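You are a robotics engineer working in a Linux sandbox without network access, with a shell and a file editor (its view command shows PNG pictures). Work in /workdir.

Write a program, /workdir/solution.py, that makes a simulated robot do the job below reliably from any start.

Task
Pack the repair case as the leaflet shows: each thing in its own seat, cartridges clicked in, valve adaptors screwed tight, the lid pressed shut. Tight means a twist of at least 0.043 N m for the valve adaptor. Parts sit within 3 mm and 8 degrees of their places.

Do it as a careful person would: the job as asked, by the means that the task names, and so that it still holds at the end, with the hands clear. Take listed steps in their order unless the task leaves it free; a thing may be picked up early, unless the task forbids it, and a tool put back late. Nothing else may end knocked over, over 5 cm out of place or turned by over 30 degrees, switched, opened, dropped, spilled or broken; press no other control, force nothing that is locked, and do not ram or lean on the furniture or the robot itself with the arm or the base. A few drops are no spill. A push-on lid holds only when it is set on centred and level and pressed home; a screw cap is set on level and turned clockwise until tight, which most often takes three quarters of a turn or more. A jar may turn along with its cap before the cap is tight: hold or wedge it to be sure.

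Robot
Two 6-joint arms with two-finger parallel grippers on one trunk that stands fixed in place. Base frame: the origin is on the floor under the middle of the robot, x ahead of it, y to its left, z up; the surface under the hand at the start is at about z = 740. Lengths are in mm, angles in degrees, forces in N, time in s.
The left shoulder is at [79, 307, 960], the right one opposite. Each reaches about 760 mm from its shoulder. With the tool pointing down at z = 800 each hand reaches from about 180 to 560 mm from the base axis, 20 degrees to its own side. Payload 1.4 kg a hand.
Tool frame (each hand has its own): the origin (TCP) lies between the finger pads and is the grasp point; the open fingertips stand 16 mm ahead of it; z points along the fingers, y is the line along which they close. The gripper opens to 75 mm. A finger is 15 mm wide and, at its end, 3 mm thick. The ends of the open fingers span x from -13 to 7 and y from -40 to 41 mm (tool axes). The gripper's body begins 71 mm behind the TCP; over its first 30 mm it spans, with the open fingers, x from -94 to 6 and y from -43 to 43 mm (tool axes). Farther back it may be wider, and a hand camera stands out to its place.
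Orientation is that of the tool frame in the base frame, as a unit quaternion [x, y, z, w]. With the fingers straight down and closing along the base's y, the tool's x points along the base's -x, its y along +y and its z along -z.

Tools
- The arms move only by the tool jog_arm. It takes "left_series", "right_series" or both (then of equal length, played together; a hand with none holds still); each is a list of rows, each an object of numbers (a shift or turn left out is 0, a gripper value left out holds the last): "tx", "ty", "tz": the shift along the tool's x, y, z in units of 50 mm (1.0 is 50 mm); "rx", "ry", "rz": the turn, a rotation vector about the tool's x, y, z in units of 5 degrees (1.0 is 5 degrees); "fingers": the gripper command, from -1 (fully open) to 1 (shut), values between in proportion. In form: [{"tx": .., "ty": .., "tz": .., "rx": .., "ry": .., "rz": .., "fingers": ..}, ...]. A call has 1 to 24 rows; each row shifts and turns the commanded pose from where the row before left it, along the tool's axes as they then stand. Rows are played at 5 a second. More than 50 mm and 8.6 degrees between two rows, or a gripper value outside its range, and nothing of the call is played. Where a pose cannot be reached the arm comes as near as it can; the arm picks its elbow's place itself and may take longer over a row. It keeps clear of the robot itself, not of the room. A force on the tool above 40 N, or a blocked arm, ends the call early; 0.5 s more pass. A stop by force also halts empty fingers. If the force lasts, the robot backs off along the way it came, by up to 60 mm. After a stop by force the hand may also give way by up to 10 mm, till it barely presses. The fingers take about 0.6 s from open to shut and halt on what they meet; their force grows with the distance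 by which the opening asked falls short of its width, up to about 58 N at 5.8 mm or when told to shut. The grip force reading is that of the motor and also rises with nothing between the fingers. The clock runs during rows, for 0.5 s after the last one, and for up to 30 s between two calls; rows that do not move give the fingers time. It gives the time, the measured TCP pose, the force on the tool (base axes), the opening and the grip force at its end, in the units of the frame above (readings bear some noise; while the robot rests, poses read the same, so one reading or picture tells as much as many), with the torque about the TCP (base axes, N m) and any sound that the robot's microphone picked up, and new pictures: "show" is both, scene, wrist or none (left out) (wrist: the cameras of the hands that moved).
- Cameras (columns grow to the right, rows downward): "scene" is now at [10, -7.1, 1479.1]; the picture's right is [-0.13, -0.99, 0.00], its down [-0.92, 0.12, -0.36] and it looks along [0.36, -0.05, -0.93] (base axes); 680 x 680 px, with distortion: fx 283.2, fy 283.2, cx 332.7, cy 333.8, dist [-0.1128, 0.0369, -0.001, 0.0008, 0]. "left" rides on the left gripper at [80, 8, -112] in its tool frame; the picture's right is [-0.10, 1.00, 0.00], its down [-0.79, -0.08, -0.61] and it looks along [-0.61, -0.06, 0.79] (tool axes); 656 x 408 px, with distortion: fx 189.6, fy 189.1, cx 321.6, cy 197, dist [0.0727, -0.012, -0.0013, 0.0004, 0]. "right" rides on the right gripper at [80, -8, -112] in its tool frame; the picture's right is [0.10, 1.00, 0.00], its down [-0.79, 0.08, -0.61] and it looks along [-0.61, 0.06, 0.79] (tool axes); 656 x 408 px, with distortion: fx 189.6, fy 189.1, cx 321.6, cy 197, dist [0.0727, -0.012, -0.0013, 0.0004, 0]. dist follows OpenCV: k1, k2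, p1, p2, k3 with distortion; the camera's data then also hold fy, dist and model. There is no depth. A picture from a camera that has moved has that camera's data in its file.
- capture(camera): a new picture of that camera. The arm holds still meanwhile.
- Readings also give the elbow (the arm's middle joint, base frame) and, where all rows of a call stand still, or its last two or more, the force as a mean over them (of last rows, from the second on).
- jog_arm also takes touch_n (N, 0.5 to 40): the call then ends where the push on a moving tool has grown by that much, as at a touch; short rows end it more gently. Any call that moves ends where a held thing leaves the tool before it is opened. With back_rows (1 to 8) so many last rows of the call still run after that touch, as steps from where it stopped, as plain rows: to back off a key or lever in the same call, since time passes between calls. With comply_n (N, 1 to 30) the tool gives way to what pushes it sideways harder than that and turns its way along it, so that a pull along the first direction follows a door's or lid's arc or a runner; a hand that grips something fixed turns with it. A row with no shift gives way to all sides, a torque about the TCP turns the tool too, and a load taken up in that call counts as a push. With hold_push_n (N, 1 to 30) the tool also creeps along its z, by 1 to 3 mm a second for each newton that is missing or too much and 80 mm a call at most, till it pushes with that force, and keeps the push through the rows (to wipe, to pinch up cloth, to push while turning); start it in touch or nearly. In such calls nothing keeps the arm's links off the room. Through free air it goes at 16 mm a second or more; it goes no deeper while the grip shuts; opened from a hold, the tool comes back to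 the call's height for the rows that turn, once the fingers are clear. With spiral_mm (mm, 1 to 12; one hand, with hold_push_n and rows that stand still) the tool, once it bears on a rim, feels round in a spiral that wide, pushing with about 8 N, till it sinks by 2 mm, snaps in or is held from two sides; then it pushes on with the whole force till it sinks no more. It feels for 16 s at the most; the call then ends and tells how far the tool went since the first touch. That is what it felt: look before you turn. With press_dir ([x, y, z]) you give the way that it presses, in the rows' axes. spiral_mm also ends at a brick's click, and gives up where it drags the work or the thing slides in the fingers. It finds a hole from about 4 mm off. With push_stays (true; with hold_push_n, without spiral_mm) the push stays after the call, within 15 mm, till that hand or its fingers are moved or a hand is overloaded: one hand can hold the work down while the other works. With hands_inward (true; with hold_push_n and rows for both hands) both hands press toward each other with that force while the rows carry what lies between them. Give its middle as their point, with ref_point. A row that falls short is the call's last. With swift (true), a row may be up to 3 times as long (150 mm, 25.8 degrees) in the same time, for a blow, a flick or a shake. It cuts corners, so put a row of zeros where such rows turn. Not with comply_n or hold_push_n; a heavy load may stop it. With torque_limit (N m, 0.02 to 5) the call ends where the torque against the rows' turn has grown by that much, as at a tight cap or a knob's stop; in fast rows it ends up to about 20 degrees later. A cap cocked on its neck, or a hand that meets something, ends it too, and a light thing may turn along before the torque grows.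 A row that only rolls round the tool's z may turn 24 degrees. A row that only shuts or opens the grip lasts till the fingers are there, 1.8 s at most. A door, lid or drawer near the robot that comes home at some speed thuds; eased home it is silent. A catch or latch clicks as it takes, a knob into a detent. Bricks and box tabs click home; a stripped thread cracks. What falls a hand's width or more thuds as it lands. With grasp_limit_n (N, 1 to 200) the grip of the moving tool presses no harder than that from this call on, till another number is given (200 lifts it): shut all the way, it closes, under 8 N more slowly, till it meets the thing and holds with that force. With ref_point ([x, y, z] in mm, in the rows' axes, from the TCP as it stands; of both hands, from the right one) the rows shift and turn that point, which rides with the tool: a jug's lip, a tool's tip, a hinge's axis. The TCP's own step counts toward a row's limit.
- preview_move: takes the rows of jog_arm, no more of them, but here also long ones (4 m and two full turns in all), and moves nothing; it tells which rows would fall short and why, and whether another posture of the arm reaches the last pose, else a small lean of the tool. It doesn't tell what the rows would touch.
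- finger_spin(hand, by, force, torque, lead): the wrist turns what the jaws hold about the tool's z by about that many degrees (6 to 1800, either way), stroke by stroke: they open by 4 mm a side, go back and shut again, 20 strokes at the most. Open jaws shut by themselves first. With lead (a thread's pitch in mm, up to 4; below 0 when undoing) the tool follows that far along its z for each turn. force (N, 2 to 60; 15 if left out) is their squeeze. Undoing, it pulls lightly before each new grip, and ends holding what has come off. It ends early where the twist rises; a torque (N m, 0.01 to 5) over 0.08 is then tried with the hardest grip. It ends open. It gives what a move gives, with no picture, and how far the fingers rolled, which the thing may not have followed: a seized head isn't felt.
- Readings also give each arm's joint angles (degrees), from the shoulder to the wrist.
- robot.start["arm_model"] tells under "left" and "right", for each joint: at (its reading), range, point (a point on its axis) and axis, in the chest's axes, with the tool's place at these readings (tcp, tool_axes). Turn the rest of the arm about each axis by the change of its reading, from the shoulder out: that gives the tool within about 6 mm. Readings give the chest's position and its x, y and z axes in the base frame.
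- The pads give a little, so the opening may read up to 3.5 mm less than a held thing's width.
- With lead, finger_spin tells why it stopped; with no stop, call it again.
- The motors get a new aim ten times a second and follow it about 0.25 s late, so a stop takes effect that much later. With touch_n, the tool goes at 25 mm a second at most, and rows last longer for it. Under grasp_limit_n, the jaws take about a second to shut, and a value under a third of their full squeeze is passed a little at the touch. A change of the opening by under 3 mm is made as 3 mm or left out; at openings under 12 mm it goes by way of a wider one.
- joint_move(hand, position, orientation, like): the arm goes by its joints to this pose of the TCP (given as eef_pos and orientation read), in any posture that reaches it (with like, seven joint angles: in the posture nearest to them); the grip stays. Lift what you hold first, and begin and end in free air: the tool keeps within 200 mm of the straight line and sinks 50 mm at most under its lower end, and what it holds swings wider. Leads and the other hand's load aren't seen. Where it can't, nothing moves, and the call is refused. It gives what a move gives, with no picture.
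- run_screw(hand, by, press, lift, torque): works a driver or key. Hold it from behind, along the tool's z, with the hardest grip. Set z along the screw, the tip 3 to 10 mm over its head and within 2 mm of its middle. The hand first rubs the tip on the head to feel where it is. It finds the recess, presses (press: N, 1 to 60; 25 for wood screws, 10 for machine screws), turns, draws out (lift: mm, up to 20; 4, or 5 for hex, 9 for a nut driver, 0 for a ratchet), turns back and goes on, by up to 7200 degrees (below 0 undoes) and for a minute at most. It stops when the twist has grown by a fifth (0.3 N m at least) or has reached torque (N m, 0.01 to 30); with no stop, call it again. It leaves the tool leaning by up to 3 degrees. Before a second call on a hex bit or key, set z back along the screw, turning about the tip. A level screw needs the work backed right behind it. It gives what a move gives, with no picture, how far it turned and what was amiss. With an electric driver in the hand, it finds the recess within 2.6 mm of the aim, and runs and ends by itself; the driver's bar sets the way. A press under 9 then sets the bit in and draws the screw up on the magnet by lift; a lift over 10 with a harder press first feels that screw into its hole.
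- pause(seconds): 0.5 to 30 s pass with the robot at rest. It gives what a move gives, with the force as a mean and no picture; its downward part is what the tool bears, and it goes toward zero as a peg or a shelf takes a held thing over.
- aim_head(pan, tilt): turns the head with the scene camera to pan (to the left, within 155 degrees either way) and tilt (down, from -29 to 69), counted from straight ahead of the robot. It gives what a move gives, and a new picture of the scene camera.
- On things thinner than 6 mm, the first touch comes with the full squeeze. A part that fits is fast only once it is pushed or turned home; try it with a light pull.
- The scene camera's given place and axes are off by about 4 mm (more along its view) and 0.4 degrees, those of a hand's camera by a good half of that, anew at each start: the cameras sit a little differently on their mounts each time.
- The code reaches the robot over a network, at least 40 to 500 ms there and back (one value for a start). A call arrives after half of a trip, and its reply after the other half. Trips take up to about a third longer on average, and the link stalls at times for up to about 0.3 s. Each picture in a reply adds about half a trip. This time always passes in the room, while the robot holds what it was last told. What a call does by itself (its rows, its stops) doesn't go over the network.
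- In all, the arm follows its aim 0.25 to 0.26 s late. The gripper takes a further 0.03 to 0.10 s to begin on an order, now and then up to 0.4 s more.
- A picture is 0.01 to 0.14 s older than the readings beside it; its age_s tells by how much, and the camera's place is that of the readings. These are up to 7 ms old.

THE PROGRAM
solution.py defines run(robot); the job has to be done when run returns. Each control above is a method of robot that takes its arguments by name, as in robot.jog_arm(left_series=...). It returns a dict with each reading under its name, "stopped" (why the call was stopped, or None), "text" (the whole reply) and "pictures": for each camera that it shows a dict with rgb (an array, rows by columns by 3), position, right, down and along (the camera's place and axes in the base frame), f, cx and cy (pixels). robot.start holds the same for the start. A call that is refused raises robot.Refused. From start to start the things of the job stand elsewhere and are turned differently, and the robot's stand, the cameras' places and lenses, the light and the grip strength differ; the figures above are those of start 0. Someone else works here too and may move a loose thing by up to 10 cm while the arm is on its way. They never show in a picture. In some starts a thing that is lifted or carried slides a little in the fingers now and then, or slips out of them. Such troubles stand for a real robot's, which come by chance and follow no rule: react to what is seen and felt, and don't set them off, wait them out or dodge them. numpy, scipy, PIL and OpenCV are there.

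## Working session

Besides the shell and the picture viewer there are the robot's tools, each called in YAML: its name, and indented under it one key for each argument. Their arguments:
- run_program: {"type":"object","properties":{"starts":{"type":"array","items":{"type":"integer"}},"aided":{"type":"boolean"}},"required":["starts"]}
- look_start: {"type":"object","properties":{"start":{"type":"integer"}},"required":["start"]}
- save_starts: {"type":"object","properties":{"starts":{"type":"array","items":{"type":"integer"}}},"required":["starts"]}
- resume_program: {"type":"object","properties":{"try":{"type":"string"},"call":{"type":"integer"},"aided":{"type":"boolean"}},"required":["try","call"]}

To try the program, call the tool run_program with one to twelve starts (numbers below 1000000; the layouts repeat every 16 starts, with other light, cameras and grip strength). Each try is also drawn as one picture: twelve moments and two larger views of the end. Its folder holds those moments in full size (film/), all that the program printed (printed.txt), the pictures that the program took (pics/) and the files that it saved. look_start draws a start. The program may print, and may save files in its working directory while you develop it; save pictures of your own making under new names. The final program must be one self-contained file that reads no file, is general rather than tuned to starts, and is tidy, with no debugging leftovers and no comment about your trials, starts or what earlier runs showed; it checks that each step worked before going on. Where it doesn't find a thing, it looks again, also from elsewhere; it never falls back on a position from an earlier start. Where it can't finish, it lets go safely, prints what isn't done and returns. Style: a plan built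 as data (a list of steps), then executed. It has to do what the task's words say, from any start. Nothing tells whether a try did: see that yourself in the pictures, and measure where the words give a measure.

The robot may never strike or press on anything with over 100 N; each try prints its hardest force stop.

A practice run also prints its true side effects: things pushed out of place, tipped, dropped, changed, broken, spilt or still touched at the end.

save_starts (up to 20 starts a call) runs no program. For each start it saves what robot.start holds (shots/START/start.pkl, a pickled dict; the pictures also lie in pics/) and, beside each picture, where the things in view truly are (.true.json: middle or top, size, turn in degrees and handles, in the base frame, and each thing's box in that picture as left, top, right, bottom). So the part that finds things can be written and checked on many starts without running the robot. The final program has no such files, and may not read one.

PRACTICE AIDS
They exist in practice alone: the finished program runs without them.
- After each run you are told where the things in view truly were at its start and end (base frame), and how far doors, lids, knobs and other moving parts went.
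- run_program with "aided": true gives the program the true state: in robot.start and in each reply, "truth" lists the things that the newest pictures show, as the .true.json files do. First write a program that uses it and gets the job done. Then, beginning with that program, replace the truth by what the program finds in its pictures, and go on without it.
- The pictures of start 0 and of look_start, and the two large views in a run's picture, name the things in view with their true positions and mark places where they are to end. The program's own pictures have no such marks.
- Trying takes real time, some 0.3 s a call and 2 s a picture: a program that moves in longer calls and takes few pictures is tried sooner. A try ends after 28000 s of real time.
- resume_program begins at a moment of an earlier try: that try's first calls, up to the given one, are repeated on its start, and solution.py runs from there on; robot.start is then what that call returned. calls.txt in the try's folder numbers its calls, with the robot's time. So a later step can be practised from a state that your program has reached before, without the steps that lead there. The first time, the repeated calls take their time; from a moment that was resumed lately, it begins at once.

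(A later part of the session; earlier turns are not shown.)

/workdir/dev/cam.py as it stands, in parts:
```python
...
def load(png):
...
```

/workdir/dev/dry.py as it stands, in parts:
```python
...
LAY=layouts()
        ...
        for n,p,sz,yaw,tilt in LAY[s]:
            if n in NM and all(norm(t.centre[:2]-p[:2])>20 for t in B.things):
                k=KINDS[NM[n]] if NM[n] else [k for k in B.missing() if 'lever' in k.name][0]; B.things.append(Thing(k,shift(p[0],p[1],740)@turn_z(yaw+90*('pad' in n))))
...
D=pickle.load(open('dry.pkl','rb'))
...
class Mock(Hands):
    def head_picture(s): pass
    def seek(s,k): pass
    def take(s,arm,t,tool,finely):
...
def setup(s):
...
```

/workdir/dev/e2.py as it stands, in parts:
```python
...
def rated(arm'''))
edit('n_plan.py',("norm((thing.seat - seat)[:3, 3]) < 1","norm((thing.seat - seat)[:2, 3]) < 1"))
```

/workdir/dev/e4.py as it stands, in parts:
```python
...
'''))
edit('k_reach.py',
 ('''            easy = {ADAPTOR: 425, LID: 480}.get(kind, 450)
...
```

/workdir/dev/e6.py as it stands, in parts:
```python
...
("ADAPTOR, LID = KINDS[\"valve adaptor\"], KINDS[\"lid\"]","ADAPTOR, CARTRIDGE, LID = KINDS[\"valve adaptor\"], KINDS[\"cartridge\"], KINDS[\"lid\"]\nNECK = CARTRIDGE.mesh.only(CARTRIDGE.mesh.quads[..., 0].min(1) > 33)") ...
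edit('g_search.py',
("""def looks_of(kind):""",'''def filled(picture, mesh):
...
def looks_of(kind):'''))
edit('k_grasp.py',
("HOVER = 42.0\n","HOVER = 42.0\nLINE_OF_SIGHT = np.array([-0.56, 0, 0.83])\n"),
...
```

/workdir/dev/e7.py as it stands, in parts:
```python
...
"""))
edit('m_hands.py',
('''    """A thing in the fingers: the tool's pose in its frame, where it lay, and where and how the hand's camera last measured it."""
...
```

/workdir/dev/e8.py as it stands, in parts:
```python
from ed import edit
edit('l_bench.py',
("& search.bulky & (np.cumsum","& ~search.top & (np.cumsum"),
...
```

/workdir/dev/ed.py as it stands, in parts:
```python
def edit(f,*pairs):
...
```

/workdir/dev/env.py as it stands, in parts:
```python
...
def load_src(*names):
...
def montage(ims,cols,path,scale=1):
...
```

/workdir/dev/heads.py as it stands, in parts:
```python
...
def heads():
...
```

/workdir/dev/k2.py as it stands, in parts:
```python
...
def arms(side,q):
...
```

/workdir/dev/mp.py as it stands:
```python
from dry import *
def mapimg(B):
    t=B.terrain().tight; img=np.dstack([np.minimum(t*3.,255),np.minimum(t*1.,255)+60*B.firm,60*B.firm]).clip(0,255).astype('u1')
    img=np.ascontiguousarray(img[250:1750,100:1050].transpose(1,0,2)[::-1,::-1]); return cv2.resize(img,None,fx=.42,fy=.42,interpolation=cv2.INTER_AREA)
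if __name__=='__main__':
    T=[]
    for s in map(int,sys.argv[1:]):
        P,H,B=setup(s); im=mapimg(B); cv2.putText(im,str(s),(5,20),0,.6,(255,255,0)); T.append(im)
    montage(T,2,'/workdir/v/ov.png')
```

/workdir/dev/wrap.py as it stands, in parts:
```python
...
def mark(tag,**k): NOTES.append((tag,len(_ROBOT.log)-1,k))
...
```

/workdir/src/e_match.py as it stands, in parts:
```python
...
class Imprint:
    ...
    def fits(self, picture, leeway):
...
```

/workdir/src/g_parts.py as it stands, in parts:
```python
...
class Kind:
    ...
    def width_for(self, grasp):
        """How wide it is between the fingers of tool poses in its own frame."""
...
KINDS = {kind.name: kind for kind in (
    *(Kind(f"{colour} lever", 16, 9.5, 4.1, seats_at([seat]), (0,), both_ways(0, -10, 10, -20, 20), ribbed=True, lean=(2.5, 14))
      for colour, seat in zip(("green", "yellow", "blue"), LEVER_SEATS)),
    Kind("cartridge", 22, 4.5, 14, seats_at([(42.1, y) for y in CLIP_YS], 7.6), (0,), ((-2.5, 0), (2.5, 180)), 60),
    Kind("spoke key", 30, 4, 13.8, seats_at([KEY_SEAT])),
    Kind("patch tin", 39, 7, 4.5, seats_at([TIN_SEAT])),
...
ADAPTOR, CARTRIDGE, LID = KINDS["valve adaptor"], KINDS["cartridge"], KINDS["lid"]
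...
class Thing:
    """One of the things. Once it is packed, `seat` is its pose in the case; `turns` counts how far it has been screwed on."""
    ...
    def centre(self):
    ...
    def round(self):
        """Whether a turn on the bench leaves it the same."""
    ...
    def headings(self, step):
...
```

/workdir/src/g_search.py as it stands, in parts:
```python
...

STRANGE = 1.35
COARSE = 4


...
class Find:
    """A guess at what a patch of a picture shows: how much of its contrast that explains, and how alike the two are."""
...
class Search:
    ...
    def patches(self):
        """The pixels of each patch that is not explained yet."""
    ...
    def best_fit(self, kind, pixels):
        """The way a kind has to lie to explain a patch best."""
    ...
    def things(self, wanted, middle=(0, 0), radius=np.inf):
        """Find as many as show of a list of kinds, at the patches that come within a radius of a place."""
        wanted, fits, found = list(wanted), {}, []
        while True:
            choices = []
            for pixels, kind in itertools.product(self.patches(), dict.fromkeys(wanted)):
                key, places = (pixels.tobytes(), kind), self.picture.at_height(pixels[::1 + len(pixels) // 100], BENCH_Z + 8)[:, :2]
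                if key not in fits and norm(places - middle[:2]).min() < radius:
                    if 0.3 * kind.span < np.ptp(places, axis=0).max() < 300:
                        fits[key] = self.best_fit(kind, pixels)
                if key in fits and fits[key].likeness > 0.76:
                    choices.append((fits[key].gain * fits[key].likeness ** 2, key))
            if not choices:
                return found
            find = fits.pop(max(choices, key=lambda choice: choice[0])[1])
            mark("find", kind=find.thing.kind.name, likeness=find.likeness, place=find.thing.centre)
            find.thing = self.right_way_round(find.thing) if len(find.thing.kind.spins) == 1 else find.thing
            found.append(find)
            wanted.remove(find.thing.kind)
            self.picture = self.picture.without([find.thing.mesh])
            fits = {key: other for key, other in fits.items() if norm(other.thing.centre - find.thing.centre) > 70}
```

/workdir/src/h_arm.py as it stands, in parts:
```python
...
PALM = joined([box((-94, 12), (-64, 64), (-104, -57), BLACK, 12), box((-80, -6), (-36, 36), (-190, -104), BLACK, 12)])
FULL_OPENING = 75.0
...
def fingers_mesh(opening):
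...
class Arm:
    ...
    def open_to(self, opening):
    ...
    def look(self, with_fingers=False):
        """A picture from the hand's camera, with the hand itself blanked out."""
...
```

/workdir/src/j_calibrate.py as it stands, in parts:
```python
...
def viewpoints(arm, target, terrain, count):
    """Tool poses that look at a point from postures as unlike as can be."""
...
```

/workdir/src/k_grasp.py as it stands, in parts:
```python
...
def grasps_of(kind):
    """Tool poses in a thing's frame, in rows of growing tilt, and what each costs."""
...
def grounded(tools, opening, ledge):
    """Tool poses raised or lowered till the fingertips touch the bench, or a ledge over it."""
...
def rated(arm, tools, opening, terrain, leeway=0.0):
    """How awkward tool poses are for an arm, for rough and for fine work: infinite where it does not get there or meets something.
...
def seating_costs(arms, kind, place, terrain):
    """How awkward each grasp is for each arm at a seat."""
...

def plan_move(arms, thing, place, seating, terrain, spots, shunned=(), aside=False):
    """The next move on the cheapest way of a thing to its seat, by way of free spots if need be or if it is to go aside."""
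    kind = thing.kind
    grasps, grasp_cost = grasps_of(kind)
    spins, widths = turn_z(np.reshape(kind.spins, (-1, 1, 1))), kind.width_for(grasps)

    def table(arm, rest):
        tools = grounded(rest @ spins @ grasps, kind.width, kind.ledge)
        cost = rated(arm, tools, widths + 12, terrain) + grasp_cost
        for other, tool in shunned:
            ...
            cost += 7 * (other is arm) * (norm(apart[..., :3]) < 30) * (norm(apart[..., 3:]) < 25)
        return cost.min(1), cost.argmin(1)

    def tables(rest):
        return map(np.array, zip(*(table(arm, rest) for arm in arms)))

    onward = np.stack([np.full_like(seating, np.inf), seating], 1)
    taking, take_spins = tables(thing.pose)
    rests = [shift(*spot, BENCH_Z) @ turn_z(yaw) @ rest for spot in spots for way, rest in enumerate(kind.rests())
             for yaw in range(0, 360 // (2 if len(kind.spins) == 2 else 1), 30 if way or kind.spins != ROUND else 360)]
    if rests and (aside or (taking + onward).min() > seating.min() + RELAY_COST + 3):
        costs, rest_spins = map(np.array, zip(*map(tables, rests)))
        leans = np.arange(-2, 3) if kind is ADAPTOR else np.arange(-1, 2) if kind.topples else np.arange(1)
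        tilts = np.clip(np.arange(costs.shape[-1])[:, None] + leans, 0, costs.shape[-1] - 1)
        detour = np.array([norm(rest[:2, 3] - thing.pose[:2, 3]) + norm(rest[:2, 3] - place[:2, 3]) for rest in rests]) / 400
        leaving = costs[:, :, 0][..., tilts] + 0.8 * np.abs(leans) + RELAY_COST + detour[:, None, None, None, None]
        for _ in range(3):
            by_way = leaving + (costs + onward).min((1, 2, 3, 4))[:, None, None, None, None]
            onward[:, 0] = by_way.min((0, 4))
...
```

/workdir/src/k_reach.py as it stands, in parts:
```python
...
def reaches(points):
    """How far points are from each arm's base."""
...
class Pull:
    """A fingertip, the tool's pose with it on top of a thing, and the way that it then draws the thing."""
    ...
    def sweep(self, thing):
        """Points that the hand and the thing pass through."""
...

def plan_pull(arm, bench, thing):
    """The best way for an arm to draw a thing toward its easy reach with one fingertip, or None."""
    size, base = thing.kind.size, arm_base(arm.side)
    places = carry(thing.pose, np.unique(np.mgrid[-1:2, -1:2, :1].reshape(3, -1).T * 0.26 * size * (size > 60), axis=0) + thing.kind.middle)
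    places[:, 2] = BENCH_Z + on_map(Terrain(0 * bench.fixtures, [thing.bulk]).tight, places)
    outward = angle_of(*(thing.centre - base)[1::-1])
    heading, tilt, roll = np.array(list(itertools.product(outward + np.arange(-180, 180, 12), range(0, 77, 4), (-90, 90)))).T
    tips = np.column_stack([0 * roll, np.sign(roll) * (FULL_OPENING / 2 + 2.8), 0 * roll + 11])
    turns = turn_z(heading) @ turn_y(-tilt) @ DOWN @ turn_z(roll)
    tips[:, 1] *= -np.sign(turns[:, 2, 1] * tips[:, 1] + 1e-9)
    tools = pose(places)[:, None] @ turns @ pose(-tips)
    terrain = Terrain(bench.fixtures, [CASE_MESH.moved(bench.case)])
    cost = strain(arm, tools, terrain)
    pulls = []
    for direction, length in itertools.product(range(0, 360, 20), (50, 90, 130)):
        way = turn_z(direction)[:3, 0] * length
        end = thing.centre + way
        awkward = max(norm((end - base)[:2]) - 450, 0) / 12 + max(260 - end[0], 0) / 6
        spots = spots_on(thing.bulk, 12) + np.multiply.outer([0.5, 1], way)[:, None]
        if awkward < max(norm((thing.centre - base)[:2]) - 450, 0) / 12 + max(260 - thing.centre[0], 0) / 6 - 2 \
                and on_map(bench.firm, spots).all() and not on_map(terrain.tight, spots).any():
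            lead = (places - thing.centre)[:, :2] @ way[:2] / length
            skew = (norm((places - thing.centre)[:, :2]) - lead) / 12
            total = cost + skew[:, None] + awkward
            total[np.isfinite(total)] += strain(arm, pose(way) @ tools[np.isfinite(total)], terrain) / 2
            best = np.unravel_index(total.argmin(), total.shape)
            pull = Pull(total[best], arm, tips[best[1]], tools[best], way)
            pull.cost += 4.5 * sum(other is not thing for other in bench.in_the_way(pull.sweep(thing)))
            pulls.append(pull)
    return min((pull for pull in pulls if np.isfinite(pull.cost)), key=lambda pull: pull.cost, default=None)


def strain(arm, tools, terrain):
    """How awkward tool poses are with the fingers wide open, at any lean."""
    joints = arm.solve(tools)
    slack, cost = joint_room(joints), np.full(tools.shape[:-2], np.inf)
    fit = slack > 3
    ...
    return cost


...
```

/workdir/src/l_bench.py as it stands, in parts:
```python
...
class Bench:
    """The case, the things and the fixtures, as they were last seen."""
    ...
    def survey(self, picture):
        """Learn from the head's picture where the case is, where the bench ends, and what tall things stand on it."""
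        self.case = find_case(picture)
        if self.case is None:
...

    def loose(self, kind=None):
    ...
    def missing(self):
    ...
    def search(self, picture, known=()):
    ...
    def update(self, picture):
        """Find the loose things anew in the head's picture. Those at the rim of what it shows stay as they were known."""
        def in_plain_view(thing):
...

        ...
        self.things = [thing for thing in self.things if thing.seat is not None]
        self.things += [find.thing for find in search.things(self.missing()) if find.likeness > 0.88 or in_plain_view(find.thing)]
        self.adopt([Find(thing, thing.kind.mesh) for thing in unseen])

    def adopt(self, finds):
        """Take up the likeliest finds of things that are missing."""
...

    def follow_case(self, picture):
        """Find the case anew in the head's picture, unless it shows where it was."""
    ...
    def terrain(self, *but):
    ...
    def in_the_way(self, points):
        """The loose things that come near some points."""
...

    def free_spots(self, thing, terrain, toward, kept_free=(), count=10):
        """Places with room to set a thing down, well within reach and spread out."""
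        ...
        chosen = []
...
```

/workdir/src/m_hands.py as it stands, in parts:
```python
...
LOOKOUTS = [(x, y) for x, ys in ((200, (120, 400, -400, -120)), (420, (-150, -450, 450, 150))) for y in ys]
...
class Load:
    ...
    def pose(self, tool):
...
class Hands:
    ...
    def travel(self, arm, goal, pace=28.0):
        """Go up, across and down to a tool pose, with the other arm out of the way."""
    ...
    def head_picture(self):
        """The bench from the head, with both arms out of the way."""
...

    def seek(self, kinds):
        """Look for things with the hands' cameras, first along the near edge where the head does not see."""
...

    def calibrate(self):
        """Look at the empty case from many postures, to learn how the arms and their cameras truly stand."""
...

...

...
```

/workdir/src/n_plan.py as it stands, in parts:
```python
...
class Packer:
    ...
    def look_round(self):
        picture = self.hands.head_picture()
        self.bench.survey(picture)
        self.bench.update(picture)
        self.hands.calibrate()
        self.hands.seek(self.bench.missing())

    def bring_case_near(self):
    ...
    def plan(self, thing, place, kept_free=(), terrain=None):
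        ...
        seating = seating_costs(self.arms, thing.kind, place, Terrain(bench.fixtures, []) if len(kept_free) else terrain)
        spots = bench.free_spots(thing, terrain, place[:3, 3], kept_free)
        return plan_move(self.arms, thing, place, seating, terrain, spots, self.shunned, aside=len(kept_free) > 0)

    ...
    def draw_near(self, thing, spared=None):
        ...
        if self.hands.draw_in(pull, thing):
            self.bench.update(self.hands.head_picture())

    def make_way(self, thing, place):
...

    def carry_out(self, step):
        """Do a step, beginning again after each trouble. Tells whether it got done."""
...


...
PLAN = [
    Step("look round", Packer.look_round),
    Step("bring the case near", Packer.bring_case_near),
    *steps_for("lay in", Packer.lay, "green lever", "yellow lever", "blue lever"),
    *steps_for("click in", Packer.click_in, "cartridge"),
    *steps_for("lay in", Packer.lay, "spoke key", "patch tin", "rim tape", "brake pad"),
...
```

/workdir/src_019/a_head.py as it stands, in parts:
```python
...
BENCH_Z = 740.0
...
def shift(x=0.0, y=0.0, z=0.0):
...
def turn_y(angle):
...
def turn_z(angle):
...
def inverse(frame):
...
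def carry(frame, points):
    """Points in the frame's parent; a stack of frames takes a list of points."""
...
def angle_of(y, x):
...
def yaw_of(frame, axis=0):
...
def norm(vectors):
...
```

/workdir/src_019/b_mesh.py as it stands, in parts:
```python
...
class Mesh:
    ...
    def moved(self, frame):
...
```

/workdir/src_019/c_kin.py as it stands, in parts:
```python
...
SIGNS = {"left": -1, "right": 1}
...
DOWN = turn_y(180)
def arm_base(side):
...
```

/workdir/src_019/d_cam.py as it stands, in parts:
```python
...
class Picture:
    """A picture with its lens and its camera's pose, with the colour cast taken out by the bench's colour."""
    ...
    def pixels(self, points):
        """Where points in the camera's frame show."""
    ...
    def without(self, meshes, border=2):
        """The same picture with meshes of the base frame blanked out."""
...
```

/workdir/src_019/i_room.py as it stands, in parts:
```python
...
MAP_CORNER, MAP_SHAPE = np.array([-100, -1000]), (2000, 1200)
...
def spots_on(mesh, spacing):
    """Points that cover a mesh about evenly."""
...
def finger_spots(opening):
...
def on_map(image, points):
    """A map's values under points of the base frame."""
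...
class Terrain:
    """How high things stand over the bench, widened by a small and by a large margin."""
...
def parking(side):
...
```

View /workdir/runs/022_start7/pics/000_scene.png

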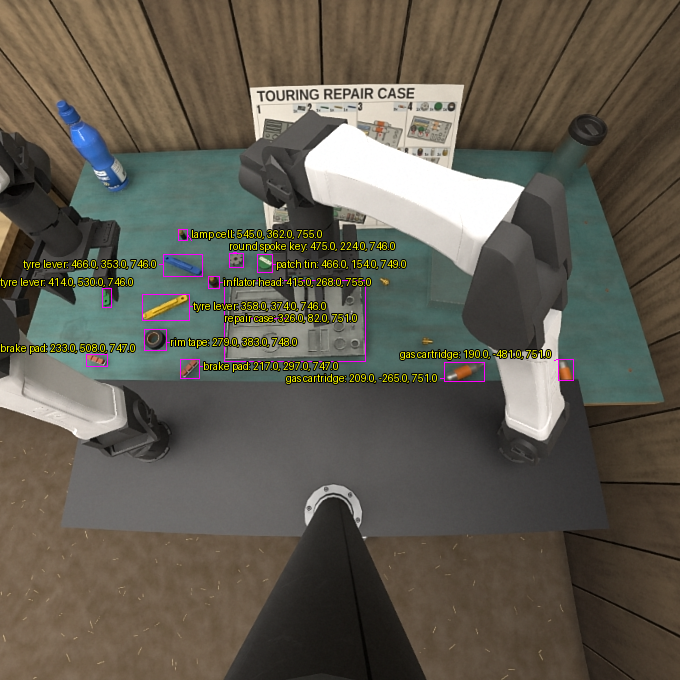

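```bash
cd /workdir/dev; cat > e9.py <<'EOF'
from ed import edit
edit('l_bench.py',
(("    def free_spots(",None),'''    def free_rests(self, thing, terrain, toward, kept_free=(), count=10):
        """Poses in which a thing has room on the bench, at places that are well within reach and spread out."""
        kind, spots = thing.kind, np.mgrid[250:540:20, -560:561:20].reshape(2, -1).T
        blocked = np.uint8((terrain.tight > 0) | ~self.firm)
        for point in kept_free:
            cv2.circle(blocked, (point[:2] - MAP_CORNER).astype(int).tolist(), 8, 1, -1)
        ways = [turn_z(yaw) @ rest for rest in kind.rests() for yaw in Thing(kind, rest).headings(30)]
        rests, reach = shift(*spots.T, BENCH_Z)[:, None] @ ways, reaches(spots)
        room = on_map(cv2.distanceTransform(1 - blocked, cv2.DIST_L2, 3), carry(rests, spots_on(kind.bulk, 24))).min(2) - 20
        cost = (norm(spots - thing.pose[:2, 3]) + norm(spots - toward[:2])) / 4 + np.abs(reach - 380).min(0) / 3
        cost = np.where((room > 0).any(1), cost - 2 * np.minimum(room, 30).mean(1), np.inf)
        chosen = []
        for number in range(count):
            best = (cost + number % 2 * 3 * np.maximum(reach.max(0) - 470, 0)).argmin()
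            chosen += list(rests[best, (room[best] > 0) & np.isfinite(cost[best])])
            cost[norm(spots - spots[best]) < 70] = np.inf
        return chosen


'''))
edit('k_grasp.py',
("terrain, spots, shunned=(), aside=False):","terrain, rests, shunned=(), aside=False):"),
("by way of free spots if need be","by way of free places if need be"),
(("    rests = [shift(*spot, BENCH_Z)","    if rests and"),""))
edit('n_plan.py',
("        spots = bench.free_spots(thing","        rests = bench.free_rests(thing"),
("terrain, spots, self.shunned","terrain, rests, self.shunned"))
EOF
python3 e9.py; (python3 dry.py 7 15 1 > /tmp/d1.txt &  python3 dry.py 0 4 14 > /tmp/d2.txt; wait); cat /tmp/d1.txt /tmp/d2.txt
```

```text
7 17s n=18 gre:l0 yel:l0 blu:l0 car:r0/54 lid:r0> PULLcar[ 209. -265.]r0/148[122. -44.] car:r0 key:l0 tin:l0 tap:l0 pad:l0 pad:l30 ada:r45> ada:r0~15 !!screw on valve adaptor 2: the valve adaptor does not show!! cel:r0 cel:l0 hea:l0 PULLcha[175.   9.]r44/93[100. -84.] !!stand in chalk: the chalk is out of reach!! PULLpot[177. 391.]l44/128[100. -84.] pot:l0 lid:r8
15 22s n=30 cha:l0> hea:r0> ada:r30> DRAGr0[-79. -27.  24.] gre:l38> gre:r8 yel:l0> yel:r0 blu:l0> blu:r0 car:r0 !!click in cartridge 2: the cartridge is out of reach!! key:r0 tin:l0> tin:r0 tap:l0> tap:r0 pad:l0> pad:r0 pad:r38> pad:r0 ada:r0~15 ada:r38> ada:r0~15 cel:l0 cel:l38> cel:l0 hea:r0 cha:l0 pot:l0 lid:r45> lid:r0
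1 15s n=28 hea:l0> pad:l0> DRAGr0[-69.  22.   0.] PULLgre[761. 143.]l56/34[-65. 113.] gre:l45> gre:r0 yel:l0> yel:r8 blu:r38> blu:r8 car:r0 car:r0 key:l38> key:r8 tin:l0> tin:r8 tap:r15 pad:r0 pad:r45> pad:r0 ada:r30> ada:r0~15 ada:r30> ada:r0~15 cel:l0 cel:l0 hea:r0 cha:l0/62 pot:l8/62 lid:r0
0 22s n=31 gre:l30> gre:r0 yel:l0> yel:r0 blu:l0> blu:r0 car:r0 car:r8 key:l23> key:r0 tin:r0 tap:l30> tap:r0 pad:r0 pad:l0> pad:r0 ada:r0> ada:r30> ada:r0~15 ada:r15> ada:r30> ada:r0~15 cel:r0 cel:r30> cel:r0 hea:r0 cha:l0> cha:r0 pot:r0 PULLlid[ 626. -624.]r0/27[-100.   84.] lid:r15> lid:r0
4 41s n=35 cel:l0> cha:l0> hea:l0> blu:l0> tin:l0> key:l0> pad:l0> yel:l0> pad:l23> DRAGr0[-149.  195.    0.] gre:l8 yel:l0 blu:l0 car:r0> car:l23 car:r0> car:l23 key:l0 tin:l0/58 tap:l30> tap:l15/58 pad:l8 pad:l0/61 ada:r0> ada:l45> ada:l0~15 ada:r15> ada:l45> ada:l0~15 cel:l0 cel:l0 hea:l0 cha:l0 PULLpot[794. 317.]l64/41[-130.    0.] pot:l30> pot:l0 PULLlid[ 651. -413.]r0/46[-130.    0.] lid:r45/45
14 15s n=30 tap:r0> car:r0> ada:r0> DRAGr0[-157.  -13.    0.] gre:l30> gre:r8 PULLyel[687. 209.]l32/33[-122.  -44.] yel:l0> yel:r8 blu:l0> blu:r8 car:r0 car:r0 key:l0> key:r0 tin:r15 tap:r0 pad:l0> pad:r0 pad:l15> pad:r0/58 ada:r38> ada:r0~15 ada:r23> ada:r0~15 cel:l0 cel:l0 hea:l0/60 cha:l0/60 pot:l8/61 lid:r45> lid:r0
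```

```bash
cd /workdir/dev; cat > dbg.py <<'EOF'
from mp import *
T=[]
for s,word in ((7,'chalk'),(15,'cartridge 2')):
    P,H,B=setup(s)
    for st in PLAN[1:]:
        try: st.action(P,*st.arguments)
        except Trouble as e:
            [setattr(a,'load',None) for a in H.arms]
            if word in st.text: break
    k=KINDS[word.split()[0]]; t=B.loose(k)[0]; print(s,t.centre,yaw_of(t.pose),B.case[:2,3],yaw_of(B.case))
    ter=B.terrain(t); place=B.case@k.seats[-1]
    print(seating_costs(P.arms,k,place,ter).round(0))
    g,gc=grasps_of(k); sp=turn_z(np.reshape(k.spins,(-1,1,1)))
    for nm,tr in (('all',ter),('bare',Terrain(B.fixtures,[]))):
      print(nm,[rated(a,grounded(t.pose@sp@g,k.width,k.ledge),k.width_for(g)+12,tr)[0].min((0)).round(0).tolist() for a in P.arms])
    print(len(B.free_rests(t,ter,place[:3,3])))
    T.append(mapimg(B))
montage(T,2,'/workdir/v/ov.png')
EOF
python3 dbg.py | sed 's/inf/-/g; s/\.0//g'
```

```text
7 [275. -75. 755.] 38 [330.  81.] -88.36423191147269
[[[- - - - - - - - - - - - - -  9.  6.  3.
    2.  1.  2.  3.  9. 18. 31. 48. 74. - - - - - - - -
   - - -]]

 [[- - - - - - - - - - - - 16. 11.  8.  5.  3.
    2.  1.  2.  3.  9. 18. 31. 47. 68. - - - - - - - -
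   - - -]]]
all [[[-, -, -, -, -, -, -, -, -, -, -, -, -, -, -, -, -, -, -, -, -, -, -, -, -, -, -, -, -, -, -, -, -, -, -, -, -]], [[-, -, -, -, -, -, -, -, -, -, -, -, -, -, -, -, -, -, -, -, -, -, -, -, -, -, -, -, -, -, -, -, -, -, -, -, -]]]
bare [[[-, -, -, -, -, -, -, -, -, -, -, -, -, 5, 4, 3, 2, 1, 1, 1, 2, 2, 3, 4, 5, 12, -, -, -, -, -, -, -, -, -, -, -]], [[-, -, -, -, -, -, -, -, -, -, -, -, -, 5, 4, 3, 2, 1, 1, 1, 2, 3, 3, 4, 5, 12, -, -, -, -, -, -, -, -, -, -, -]]]
123
15 [ 340. -526.  751.] -570000000000002 [ 410. -135.] 116.21787482900663
[[[- - - - - - - - - - - - - - -]
  [- - - - - - - - 18.  4.  9. 18. 31. 53. -]]

 [[- - 15. 11.  5.  3.  2.  1.  2.  4.  9. 18. 31. 49. -]
  [- - 16. 10.  6.  3.  2.  1.  2.  4.  9. 19. 33. - -]]]
all [[[-, -, -, -, -, -, -, -, -, -, -, -, -, -, -], [-, -, -, -, -, -, -, -, -, -, -, -, -, -, -]], [[-, -, -, -, -, -, -, -, -, -, -, -, -, -, -], [-, -, -, -, -, -, -, -, -, -, -, -, -, -, -]]]
bare [[[-, -, -, -, -, -, -, -, -, -, -, -, -, -, -], [-, -, -, -, -, -, -, -, -, -, -, -, -, -, -]], [[-, -, -, -, 4, 2, 1, 1, 1, 2, 3, 3, 4, 5, 13], [-, -, -, -, -, -, -, -, -, -, -, -, -, -, -]]]
82
```

View /workdir/v/ov.png

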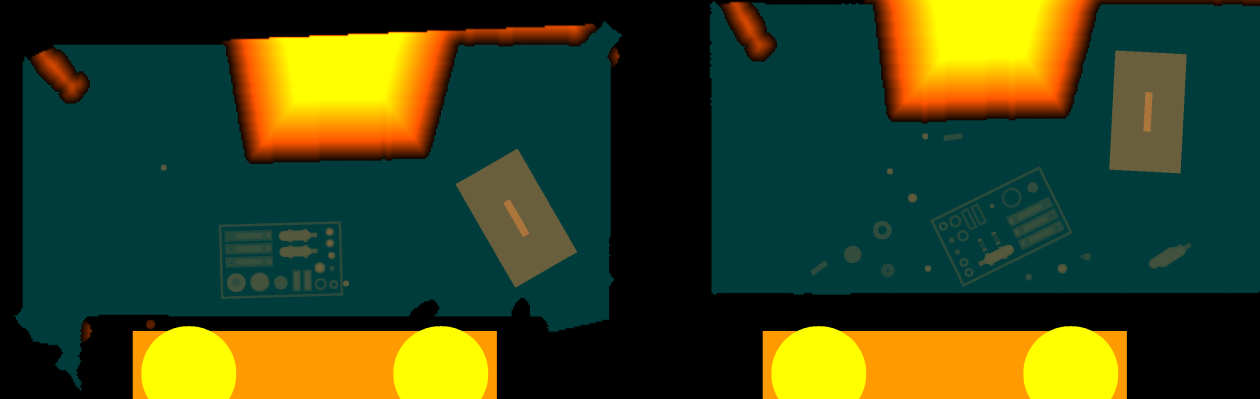

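```bash
cd /workdir/dev; python3 - <<'EOF'
from dry import *
for s in range(16):
    th=[Thing(KINDS[n],p) for n,p in D[s][3]]
    o=[]
    for t in th:
        d,n=min((norm(t.centre[:2]-p[:2]),n) for n,p,sz,yaw,tilt in LAY[s])
        if d>14 or (t.kind.name.split()[-1] not in n): o.append((t.kind.name,t.centre[:2].round().tolist(),n,round(d)))
    print(s,len(th),o)
print([(n,[round(v) for v in p[:2]],round(yaw)) for n,p,sz,yaw,tilt in LAY[15] if p[1]<-300])
print([(n,p[:2,3].round().tolist(),round(yaw_of(p))) for n,p in D[15][3] if p[1,3]<-300])
EOF
```

```text
0 18 [('lid', [626.0, -624.0], 'gas cartridge', 215), ('valve adaptor', [309.0, -368.0], 'gas cartridge', 120), ('valve adaptor', [596.0, -312.0], 'repair case', 179)]
1 18 [('lid', [528.0, -500.0], 'gas cartridge', 166), ('green lever', [761.0, 143.0], 'tyre lever', 15), ('valve adaptor', [331.0, -366.0], 'gas cartridge', 72), ('valve adaptor', [408.0, -487.0], 'gas cartridge', 83)]
2 18 [('yellow lever', [792.0, 212.0], 'tyre lever', 18), ('blue lever', [440.0, 464.0], 'tyre lever', 15), ('lid', [549.0, -456.0], 'gas cartridge', 170), ('glue pot', [716.0, 279.0], 'glue pot', 16), ('inflator head', [550.0, 122.0], 'inflator head', 15), ('valve adaptor', [348.0, -449.0], 'gas cartridge', 84), ('patch tin', [533.0, 229.0], 'patch tin', 15), ('lamp cell', [438.0, 403.0], 'lamp cell', 15), ('lamp cell', [819.0, 334.0], 'glue pot', 130), ('spoke key', [601.0, 410.0], 'round spoke key', 16)]
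3 18 [('lid', [478.0, -476.0], 'gas cartridge', 289), ('valve adaptor', [226.0, -345.0], 'gas cartridge', 119), ('valve adaptor', [238.0, -508.0], 'gas cartridge', 265)]
4 18 [('cartridge', [424.0, -230.0], 'gas cartridge', 19), ('lid', [651.0, -413.0], 'gas cartridge', 265), ('valve adaptor', [405.0, -100.0], 'round spoke key', 116), ('valve adaptor', [533.0, -391.0], 'gas cartridge', 150)]
5 18 [('lid', [614.0, -490.0], 'gas cartridge', 227), ('valve adaptor', [392.0, -335.0], 'gas cartridge', 124), ('lamp cell', [538.0, 295.0], 'rim tape', 72)]
6 18 [('lid', [585.0, -406.0], 'gas cartridge', 257), ('valve adaptor', [294.0, -215.0], 'gas cartridge', 124), ('valve adaptor', [392.0, -254.0], 'gas cartridge', 93)]
7 18 [('lid', [424.0, -361.0], 'gas cartridge', 236), ('valve adaptor', [275.0, -199.0], 'gas cartridge', 94), ('lamp cell', [411.0, -115.0], 'repair case', 214)]
8 18 [('lid', [542.0, -506.0], 'gas cartridge', 233), ('valve adaptor', [259.0, -327.0], 'gas cartridge', 111), ('valve adaptor', [482.0, -322.0], 'gas cartridge', 120)]
9 18 [('lid', [510.0, -605.0], 'gas cartridge', 161), ('valve adaptor', [304.0, -294.0], 'round spoke key', 83), ('valve adaptor', [349.0, -599.0], 'gas cartridge', 86)]
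10 18 [('lid', [454.0, -401.0], 'gas cartridge', 201), ('valve adaptor', [234.0, -65.0], 'repair case', 119), ('valve adaptor', [264.0, -301.0], 'gas cartridge', 97)]
11 18 [('lid', [535.0, -507.0], 'gas cartridge', 201), ('valve adaptor', [349.0, -622.0], 'gas cartridge', 170), ('valve adaptor', [451.0, -347.0], 'gas cartridge', 152)]
12 18 [('lid', [596.0, -503.0], 'gas cartridge', 243), ('valve adaptor', [393.0, -297.0], 'gas cartridge', 92), ('valve adaptor', [564.0, -67.0], 'marking chalk', 57)]
13 18 [('lid', [469.0, -424.0], 'gas cartridge', 169), ('valve adaptor', [217.0, -418.0], 'gas cartridge', 83), ('valve adaptor', [228.0, -202.0], 'inflator head', 156)]
14 18 [('green lever', [635.0, 298.0], 'tyre lever', 14), ('lid', [629.0, -505.0], 'gas cartridge', 251), ('valve adaptor', [337.0, -525.0], 'gas cartridge', 126), ('valve adaptor', [432.0, -263.0], 'gas cartridge', 74)]
15 19 [('cartridge', [340.0, -526.0], 'gas cartridge', 21), ('lid', [683.0, -484.0], 'gas cartridge', 346), ('valve adaptor', [316.0, -190.0], 'inflator head', 79), ('valve adaptor', [338.0, -335.0], 'inflator head', 79)]
[('gas cartridge', [295, -419], -25), ('gas cartridge', [343, -547], -57)]
[('cartridge', [301.0, -410.0], -23), ('cartridge', [340.0, -526.0], -57), ('lid', [683.0, -484.0], -3), ('valve adaptor', [338.0, -345.0], 90), ('cartridge', [343.0, -547.0], -57)]
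```

```bash
cd /workdir/dev; python3 - <<'EOF'
import pickle
D=pickle.load(open('dry.pkl','rb')); D[15][3].pop(); pickle.dump(D,open('dry.pkl','wb'))
EOF
sed -i 's/p\[:2\])>20 for/p[:2])>26 for/' dry.py; cat env.py; cat > lk.py <<'EOF'
from heads import *
G=load_src(); globals().update(G); np.set_printoptions(precision=0,suppress=True)
D=pickle.load(open('dry.pkl','rb'))
H=heads()
for s in map(int,sys.argv[1:]):
    d,T=H[s]; P=Picture(d).without([m.moved(parking(a)) for a in SIGNS for m in (PALM,fingers_mesh(75))],7); B=Bench(); Bench.survey.__globals__['find_case']=lambda p:D[s][0]; B.survey(P)
    S=B.search(P); pats=list(S.patches()); S2=B.search(P)
    F=S.things(B.missing()); print(s,[(f.thing.kind.name[-4:]+'L'*int(f.thing.lying),round(f.likeness,2),round(f.gain)) for f in F])
    for f in F:
        if f.thing.kind.name in('lamp cell','valve adaptor'):
            px=P.pixels(carry(inverse(P.camera),f.thing.centre)); pat=min(pats,key=lambda p:norm(p.mean(0)-px))
            print('   ',f.thing.kind.name,f.thing.centre,[(k[-4:]+'L'*int(g.thing.lying),round(g.likeness,2),round(g.gain)) for k in('lamp cell','valve adaptor') for g in [S2.best_fit(KINDS[k],pat)]])
EOF
(python3 lk.py 7 10 > /tmp/d1.txt & python3 lk.py 2 13 >/tmp/d2.txt; wait); cat /tmp/d1.txt /tmp/d2.txt
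```

```text
import glob,pickle,sys,os
from PIL import Image
def load_src(*names):
    g={}
    import types
    m=types.ModuleType('sol'); sys.modules['sol']=m; m.MARKS=[]; m.mark=lambda tag,**k: m.MARKS.append((tag,k))
    for f in sorted(glob.glob('/workdir/src/*.py')):
        if names and os.path.basename(f)[0] not in names: continue
        exec(compile(open(f).read(),f,'exec'),m.__dict__)
    return {k:v for k,v in m.__dict__.items() if not k.startswith('__')}
def montage(ims,cols,path,scale=1):
    import numpy as np
    ims=[Image.fromarray(np.clip(i,0,255).astype('uint8')) for i in ims]
    if scale!=1: ims=[i.resize((int(i.width*scale),int(i.height*scale)),Image.BICUBIC) for i in ims]
    w=max(i.width for i in ims); h=max(i.height for i in ims)
    M=Image.new('RGB',(w*cols,h*((len(ims)+cols-1)//cols)))
    for k,i in enumerate(ims): M.paste(i,((k%cols)*w,(k//cols)*h))
    M.save(path)
7 [('ever', np.float32(0.99), 23104), ('tape', np.float32(0.96), 4854), ('ptorL', np.float32(0.78), 6173), ('ever', np.float32(0.97), 3591), (' pad', np.float32(0.96), 3501), ('lid', np.float32(0.97), 3239), (' pad', np.float32(0.97), 3044), ('ever', np.float32(0.91), 2634), ('head', np.float32(0.96), 1874), ('ptorL', np.float32(0.96), 1466), (' tin', np.float32(0.91), 1510), ('cell', np.float32(0.93), 855), (' key', np.float32(0.93), 618), ('cell', np.float32(0.79), 764)]
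    valve adaptor [ 213. -270.  747.] [('cell', np.float32(0.62), 3867), ('ptorL', np.float32(0.78), 6173)]
    valve adaptor [ 275. -199.  747.] [('cell', np.float32(0.85), 1131), ('ptorL', np.float32(0.96), 1466)]
    lamp cell [550. 360. 755.] [('cell', np.float32(0.93), 855), ('ptorL', np.float32(0.76), 534)]
    lamp cell [ 411. -115.  755.] [('cell', np.float32(0.79), 764), ('ptorL', np.float32(0.94), 1102)]
10 [('ever', np.float32(0.98), 22628), ('idge', np.float32(0.93), 16342), ('idge', np.float32(0.95), 13684), ('ever', np.float32(0.97), 3669), (' pad', np.float32(0.98), 3265), ('lid', np.float32(0.96), 2772), (' pot', np.float32(0.96), 2710), ('ptorL', np.float32(0.97), 1758), ('ever', np.float32(0.95), 1848), ('head', np.float32(0.97), 1579), (' tin', np.float32(0.91), 1758), ('ptorL', np.float32(0.94), 1508), ('cell', np.float32(0.96), 819), ('cell', np.float32(0.95), 696), (' key', np.float32(0.9), 563), ('halk', np.float32(0.89), 552)]
    valve adaptor [234. -65. 747.] [('cell', np.float32(0.85), 1310), ('ptorL', np.float32(0.97), 1758)]
    valve adaptor [ 264. -301.  747.] [('cell', np.float32(0.79), 1014), ('ptorL', np.float32(0.94), 1508)]
    lamp cell [459. 139. 755.] [('cell', np.float32(0.96), 819), ('ptorL', np.float32(0.79), 523)]
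    lamp cell [663. 308. 755.] [('cell', np.float32(0.95), 696), ('ptorL', np.float32(0.79), 427)]
2 [('ever', np.float32(0.99), 13314), ('idge', np.float32(0.92), 9994), ('idge', np.float32(0.95), 6124), ('ever', np.float32(0.94), 3719), ('tape', np.float32(0.95), 3097), (' pad', np.float32(0.96), 3010), (' pad', np.float32(0.95), 3055), ('lid', np.float32(0.95), 2745), (' pot', np.float32(0.96), 2425), ('ever', np.float32(0.95), 2039), ('head', np.float32(0.95), 1528), ('ptorL', np.float32(0.97), 1304), ('ptorL', np.float32(0.95), 1228), (' tin', np.float32(0.91), 1299), ('cell', np.float32(0.93), 980), ('cell', np.float32(0.93), 676), ('halk', np.float32(0.92), 571), (' key', np.float32(0.92), 455)]
    valve adaptor [ 348. -449.  747.] [('cell', np.float32(0.79), 865), ('ptorL', np.float32(0.97), 1304)]
    valve adaptor [ 391. -294.  747.] [('cell', np.float32(0.81), 893), ('ptorL', np.float32(0.95), 1228)]
    lamp cell [438. 403. 755.] [('cell', np.float32(0.93), 980), ('ptorL', np.float32(0.73), 572)]
    lamp cell [819. 334. 755.] [('cell', np.float32(0.93), 676), ('ptorL', np.float32(0.75), 420)]
13 [('ever', np.float32(0.98), 11545), ('idge', np.float32(0.93), 7415), ('idge', np.float32(0.94), 6710), (' pad', np.float32(0.97), 1825), ('ever', np.float32(0.95), 1810), ('lid', np.float32(0.95), 1745), ('tape', np.float32(0.96), 1567), ('ever', np.float32(0.96), 1187), (' pad', np.float32(0.97), 1142), (' pot', np.float32(0.95), 1065), ('ptorL', np.float32(0.97), 992), ('ptorL', np.float32(0.94), 911), ('head', np.float32(0.96), 849), ('cell', np.float32(0.95), 685), (' tin', np.float32(0.9), 608), (' key', np.float32(0.89), 423), ('cell', np.float32(0.92), 370), ('halk', np.float32(0.94), 276)]
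    valve adaptor [ 217. -418.  747.] [('cell', np.float32(0.83), 715), ('ptorL', np.float32(0.97), 992)]
    valve adaptor [ 228. -202.  747.] [('cell', np.float32(0.85), 726), ('ptorL', np.float32(0.94), 911)]
    lamp cell [313. 392. 755.] [('cell', np.float32(0.95), 685), ('ptorL', np.float32(0.74), 377)]
    lamp cell [493.  78. 755.] [('cell', np.float32(0.92), 370), ('ptorL', np.float32(0.77), 219)]
```

```bash
cd /workdir/dev; cat ../src/j_calibrate.py | sed -n 1,22p; cat > e10.py <<'EOF'
from ed import edit
edit('g_search.py',
("STRANGE = 1.35\n","STRANGE = 1.35\nLIKELY, SURE = 0.76, 0.88\n"),
("""                if key in fits and fits[key].likeness > 0.76:
                    choices.append((fits[key].gain * fits[key].likeness ** 2, key))
""","""                if key in fits and fits[key].likeness > LIKELY:
                    choices.append(((fits[key].likeness > SURE, fits[key].gain * fits[key].likeness ** 2), key))
"""))
edit('l_bench.py',
('''        """Find the loose things anew in the head's picture. Those at the rim of what it shows stay as they were known."""''',
'''        """Find the loose things anew in the head's picture, and return the doubtful finds. Things at the rim of what
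        it shows stay as they were known."""'''),
(("        self.things += [find.thing for find in search","    def adopt"),'''        finds = search.things(self.missing())
        self.adopt([find for find in finds if find.likeness > SURE] + [Find(thing, thing.kind.mesh) for thing in unseen])
        return [find for find in finds if find.likeness <= SURE and in_plain_view(find.thing)]

'''))
edit('m_hands.py',
(("    def seek(self, kinds):","    def calibrate"),'''    def seek(self, finds):
        """Look for missing things with the hands' cameras: at doubtful finds, then along the near edge where the head does not see."""
        bench = self.bench
        for place in [find.thing.centre[:2] for find in finds] + LOOKOUTS:
            arm = self.arms[int(place[1] < 0)]
            for tool in viewpoints(arm, np.array([*place, BENCH_Z]), bench.terrain(), 1) if bench.missing() else []:
                arm.open_to(0)
                self.travel(arm, tool, 40)
                finds += bench.search(arm.look(), bench.loose()).things(bench.missing(), place, 220)
                mark("seek", side=arm.side, camera=arm.tool @ arm.mount, tool=arm.tool, finds=[(find.thing.kind.name, round(find.likeness, 2), find.thing.centre.round().tolist()) for find in finds])
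                bench.adopt([find for find in finds if find.likeness > SURE])
        bench.adopt(finds)

    def take_stock(self):
        """See anew where the case and the things are."""
        picture = self.head_picture()
        self.bench.follow_case(picture)
        self.seek(self.bench.update(picture))

'''))
edit('n_plan.py',
("""        self.bench.update(picture)
        self.hands.calibrate()
        self.hands.seek(self.bench.missing())
""","""        doubtful = self.bench.update(picture)
        self.hands.calibrate()
        self.hands.seek(doubtful)
"""),
("            self.bench.update(self.hands.head_picture())\n","            self.hands.take_stock()\n"),
(("            picture = self.hands.head_picture()\n            self.bench.follow_case","    def carry_out"),"            self.hands.take_stock()\n\n"))
edit('k_reach.py',
(("def plan_pull(","def strain("),'''def plan_pull(arm, bench, thing):
    """The best way for an arm to draw a thing toward its easy reach with one fingertip, or None. What rolls is drawn lengthwise."""
    def awkward(way):
        end = thing.centre + way
        return max(norm((end - base)[:2]) - 450, 0) / 12 + max(260 - end[0], 0) / 6 + max(30 - on_map(room, spots + way).min(), 0) / 3

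    def strains(tools):
        return strain(arm, tools, terrain) + np.where(terrain.room(carry(tools, finger_spots(FULL_OPENING)[::5]), True) > 0, 0, np.inf)

    size, base, spots, terrain = thing.kind.size, arm_base(arm.side), spots_on(thing.bulk, 12), bench.terrain(*bench.loose())
    room = cv2.distanceTransform(np.uint8((terrain.tight == 0) & bench.firm), cv2.DIST_L2, 3)
    places = carry(thing.pose, np.unique(np.mgrid[-1:2, -1:2, :1].reshape(3, -1).T * 0.26 * size * (size > 90), axis=0) + thing.kind.middle)
    places[:, 2] = BENCH_Z + on_map(Terrain(0 * bench.fixtures, [thing.bulk]).tight, places)
    outward = angle_of(*(thing.centre - base)[1::-1])
    heading, tilt, roll = np.array(list(itertools.product(outward + np.arange(-180, 180, 12), range(0, 77, 4), (-90, 90)))).T
    tips = np.column_stack([0 * roll, np.sign(roll) * (FULL_OPENING / 2 + 2.8), 0 * roll + 11])
    turns = turn_z(heading) @ turn_y(-tilt) @ DOWN @ turn_z(roll)
    tips[:, 1] *= -np.sign(turns[:, 2, 1] * tips[:, 1] + 1e-9)
    tools = pose(places)[:, None] @ turns @ pose(-tips)
    cost, pulls, rolls = strains(tools), [], thing.lying or thing.kind is CARTRIDGE
    for angle, length in itertools.product(range(0, 360, 20), (50, 90, 130)):
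        way = turn_z(yaw_of(thing.pose, 2 * thing.lying) + angle)[:3, 0] * length
        if awkward(way) < awkward(np.zeros(3)) - 2 and on_map(room, spots + np.multiply.outer([0.6, 1], way)[:, None]).all():
            skew = (norm((places - thing.centre)[:, :2]) - (places - thing.centre)[:, :2] @ way[:2] / length) / 12
            total = cost + skew[:, None] + awkward(way) + rolls * length * abs(math.sin(math.radians(angle)))
            total[np.isfinite(total)] += strains(pose(way) @ tools[np.isfinite(total)]) / 2
            best = np.unravel_index(total.argmin(), total.shape)
            pull = Pull(total[best], arm, tips[best[1]], tools[best], way)
            pull.cost += 4.5 * sum(other is not thing for other in bench.in_the_way(pull.sweep(thing)))
            pulls.append(pull)
    return min((pull for pull in pulls if np.isfinite(pull.cost)), key=lambda pull: pull.cost, default=None)


'''))
EOF
python3 e10.py; sed -i 's/    def seek(s,k): pass/    def take_stock(s): pass/' dry.py
python3 - <<'EOF'
import pickle,numpy as np
from env import *
globals().update(load_src())
D=pickle.load(open('dry.pkl','rb')); th=D[7][3]
for i,(n,p) in enumerate(th):
    if n=='lamp cell' and p[1,3]<0: th[i]=('valve adaptor',shift(411,-115,740)@KINDS['valve adaptor'].rests()[1])
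    if n=='valve adaptor' and p[0,3]<240: th[i]=('cartridge',shift(209,-265,740)@turn_z(-69))
print([(n,p[:2,3].round().tolist()) for n,p in th]); pickle.dump(D,open('dry.pkl','wb'))
EOF
(python3 dry.py 7 10 15 > /tmp/d1.txt &  python3 dry.py 2 4  > /tmp/d2.txt; wait); cat /tmp/d1.txt /tmp/d2.txt
```

```text
# ---------------------------------------------------------------- where the hands truly are

def find_mount(arm):
    """Correct the place of the hand's camera by where it sees the open fingers."""
    picture = arm.look(with_fingers=True)
    picture.hidden[238:] = True
    found = match(picture, painter(fingers_mesh(arm.opening), flat=True), inverse(arm.mount),
                  [4, 4, 4, 0.01, 0.01, 0.01], (2.5, 1.5, 1.0, 0.7))
    return inverse(found.view) if found.score > 0.6 else arm.mount


def viewpoints(arm, target, terrain, count):
    """Tool poses that look at a point from postures as unlike as can be."""
    yaw, tilt, roll, aside, distance = np.array(list(itertools.product(
        range(-135, 136, 15), (-25, -10, 5, 20, 35), (-25, 0, 25), (-22, 0, 22), (240, 300, 380)))).T
    turns = turn_z(yaw) @ turn_y(-tilt) @ turn_x(roll) @ DOWN
    eyes = turns @ arm.mount @ turn_x(10) @ turn_y(aside) @ shift(z=distance)
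    tools = pose(target - eyes[:, :3, 3]) @ turns
    joints = arm.solve(tools)
    fit = (joint_room(joints) > 8) & (-eyes[:, 2, 2] > 0.6) & (tools[:, 0, 3] > 260) & (tools[:, 2, 3] < 1020)
    fit[fit] = terrain.room(carry(tools[fit], np.vstack([BODY_SPOTS, finger_spots(FULL_OPENING)]))) > 50
    if not fit.any():
[('yellow lever', [362.0, 374.0]), ('rim tape', [283.0, 383.0]), ('blue lever', [469.0, 351.0]), ('brake pad', [220.0, 298.0]), ('lid', [424.0, -361.0]), ('brake pad', [238.0, 510.0]), ('green lever', [420.0, 529.0]), ('inflator head', [419.0, 268.0]), ('valve adaptor', [276.0, -189.0]), ('patch tin', [468.0, 151.0]), ('lamp cell', [550.0, 360.0]), ('spoke key', [480.0, 224.0]), ('valve adaptor', [401.0, -115.0]), ('cartridge', [190.0, -481.0]), ('cartridge', [209.0, -265.0]), ('glue pot', [177.0, 391.0]), ('lamp cell', [178.0, 480.0]), ('chalk', [175.0, 9.0])]
7 20s n=22 gre:l0 yel:l0 blu:l0 car:r0/54 lid:r0> PULLcar[ 209. -265.]r0/148[  47. -121.] car:r0> car:l0 key:l0 tin:l0 tap:l0 pad:l0 pad:l30 ada:r45> ada:r0~15 ada:r0> ada:r30> ada:r0~15 cel:l0 cel:l0 hea:l0 !!stand in chalk: the chalk is out of reach!! PULLpot[177. 391.]l64/114[ 94. -90.] pot:l0 lid:r8
10 18s n=24 hea:r0> ada:r30> DRAGl0[ -9.  -0. -12.] gre:l0> gre:l0 yel:l0 blu:l0/60 car:r0 car:r8> car:r0 key:l0 tin:l0 tap:l30 pad:l0 !!lay in brake pad 2: the brake pad is out of reach!! ada:r0~15 ada:r23> ada:r0~15 cel:l0> cel:r0 cel:l30> cel:r0 hea:r0 cha:l0/58 pot:l0 lid:r0
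15 20s n=31 cha:l0> hea:r0> ada:r30> DRAGr0[-79. -27.  24.] gre:l38> gre:r8 yel:l0> yel:r0 blu:l0> blu:r0 car:r0 car:r0 key:r0 tin:l0> tin:r0 tap:l0> tap:r0 pad:l0> pad:r0 pad:r38> pad:r0 ada:r0~15 ada:r38> ada:r0~15 cel:l0 cel:l38> cel:l0 hea:r0 cha:l0 pot:l0 lid:r45> lid:r0
2 27s n=29 tap:l0> hea:l0> DRAGl0[-16.  97. -12.] gre:l30> gre:l0 PULLyel[792. 212.]l60/41[-115.  -61.] PULLyel[677. 151.]l36/41[-76.  48.] yel:l15/60 blu:l0/59 car:r0> car:r15 car:r38> car:r8 key:l23 tin:l0 tap:l0 pad:l0 pad:l0 ada:r45> ada:r0~15 ada:r0> ada:r30> ada:r0~15 cel:l0> cel:r0 PULLcel[819. 334.]l76/34[-130.    0.] cel:l38> cel:r0 hea:l0 cha:l0 pot:l45> pot:r0 lid:r15
4 38s n=37 cel:l0> cha:l0> hea:l0> blu:l0> tin:l0> key:l0> pad:l0> yel:l0> pad:l23> DRAGr0[-149.  195.    0.] gre:l8 yel:l0 blu:l0 car:r0> car:l23 car:r0> car:l23 key:l0 tin:l0/58 tap:l30> tap:l15/58 pad:l8 pad:l0/61 ada:r0> ada:l45> ada:l0~15 ada:r15> ada:l45> ada:l0~15 cel:l0 cel:l0 hea:l0 cha:l0 PULLpot[794. 317.]l64/41[-130.    0.] pot:l30> pot:l0 PULLlid[ 651. -413.]r0/46[-128.   23.] lid:r0> lid:l45> lid:l8
```

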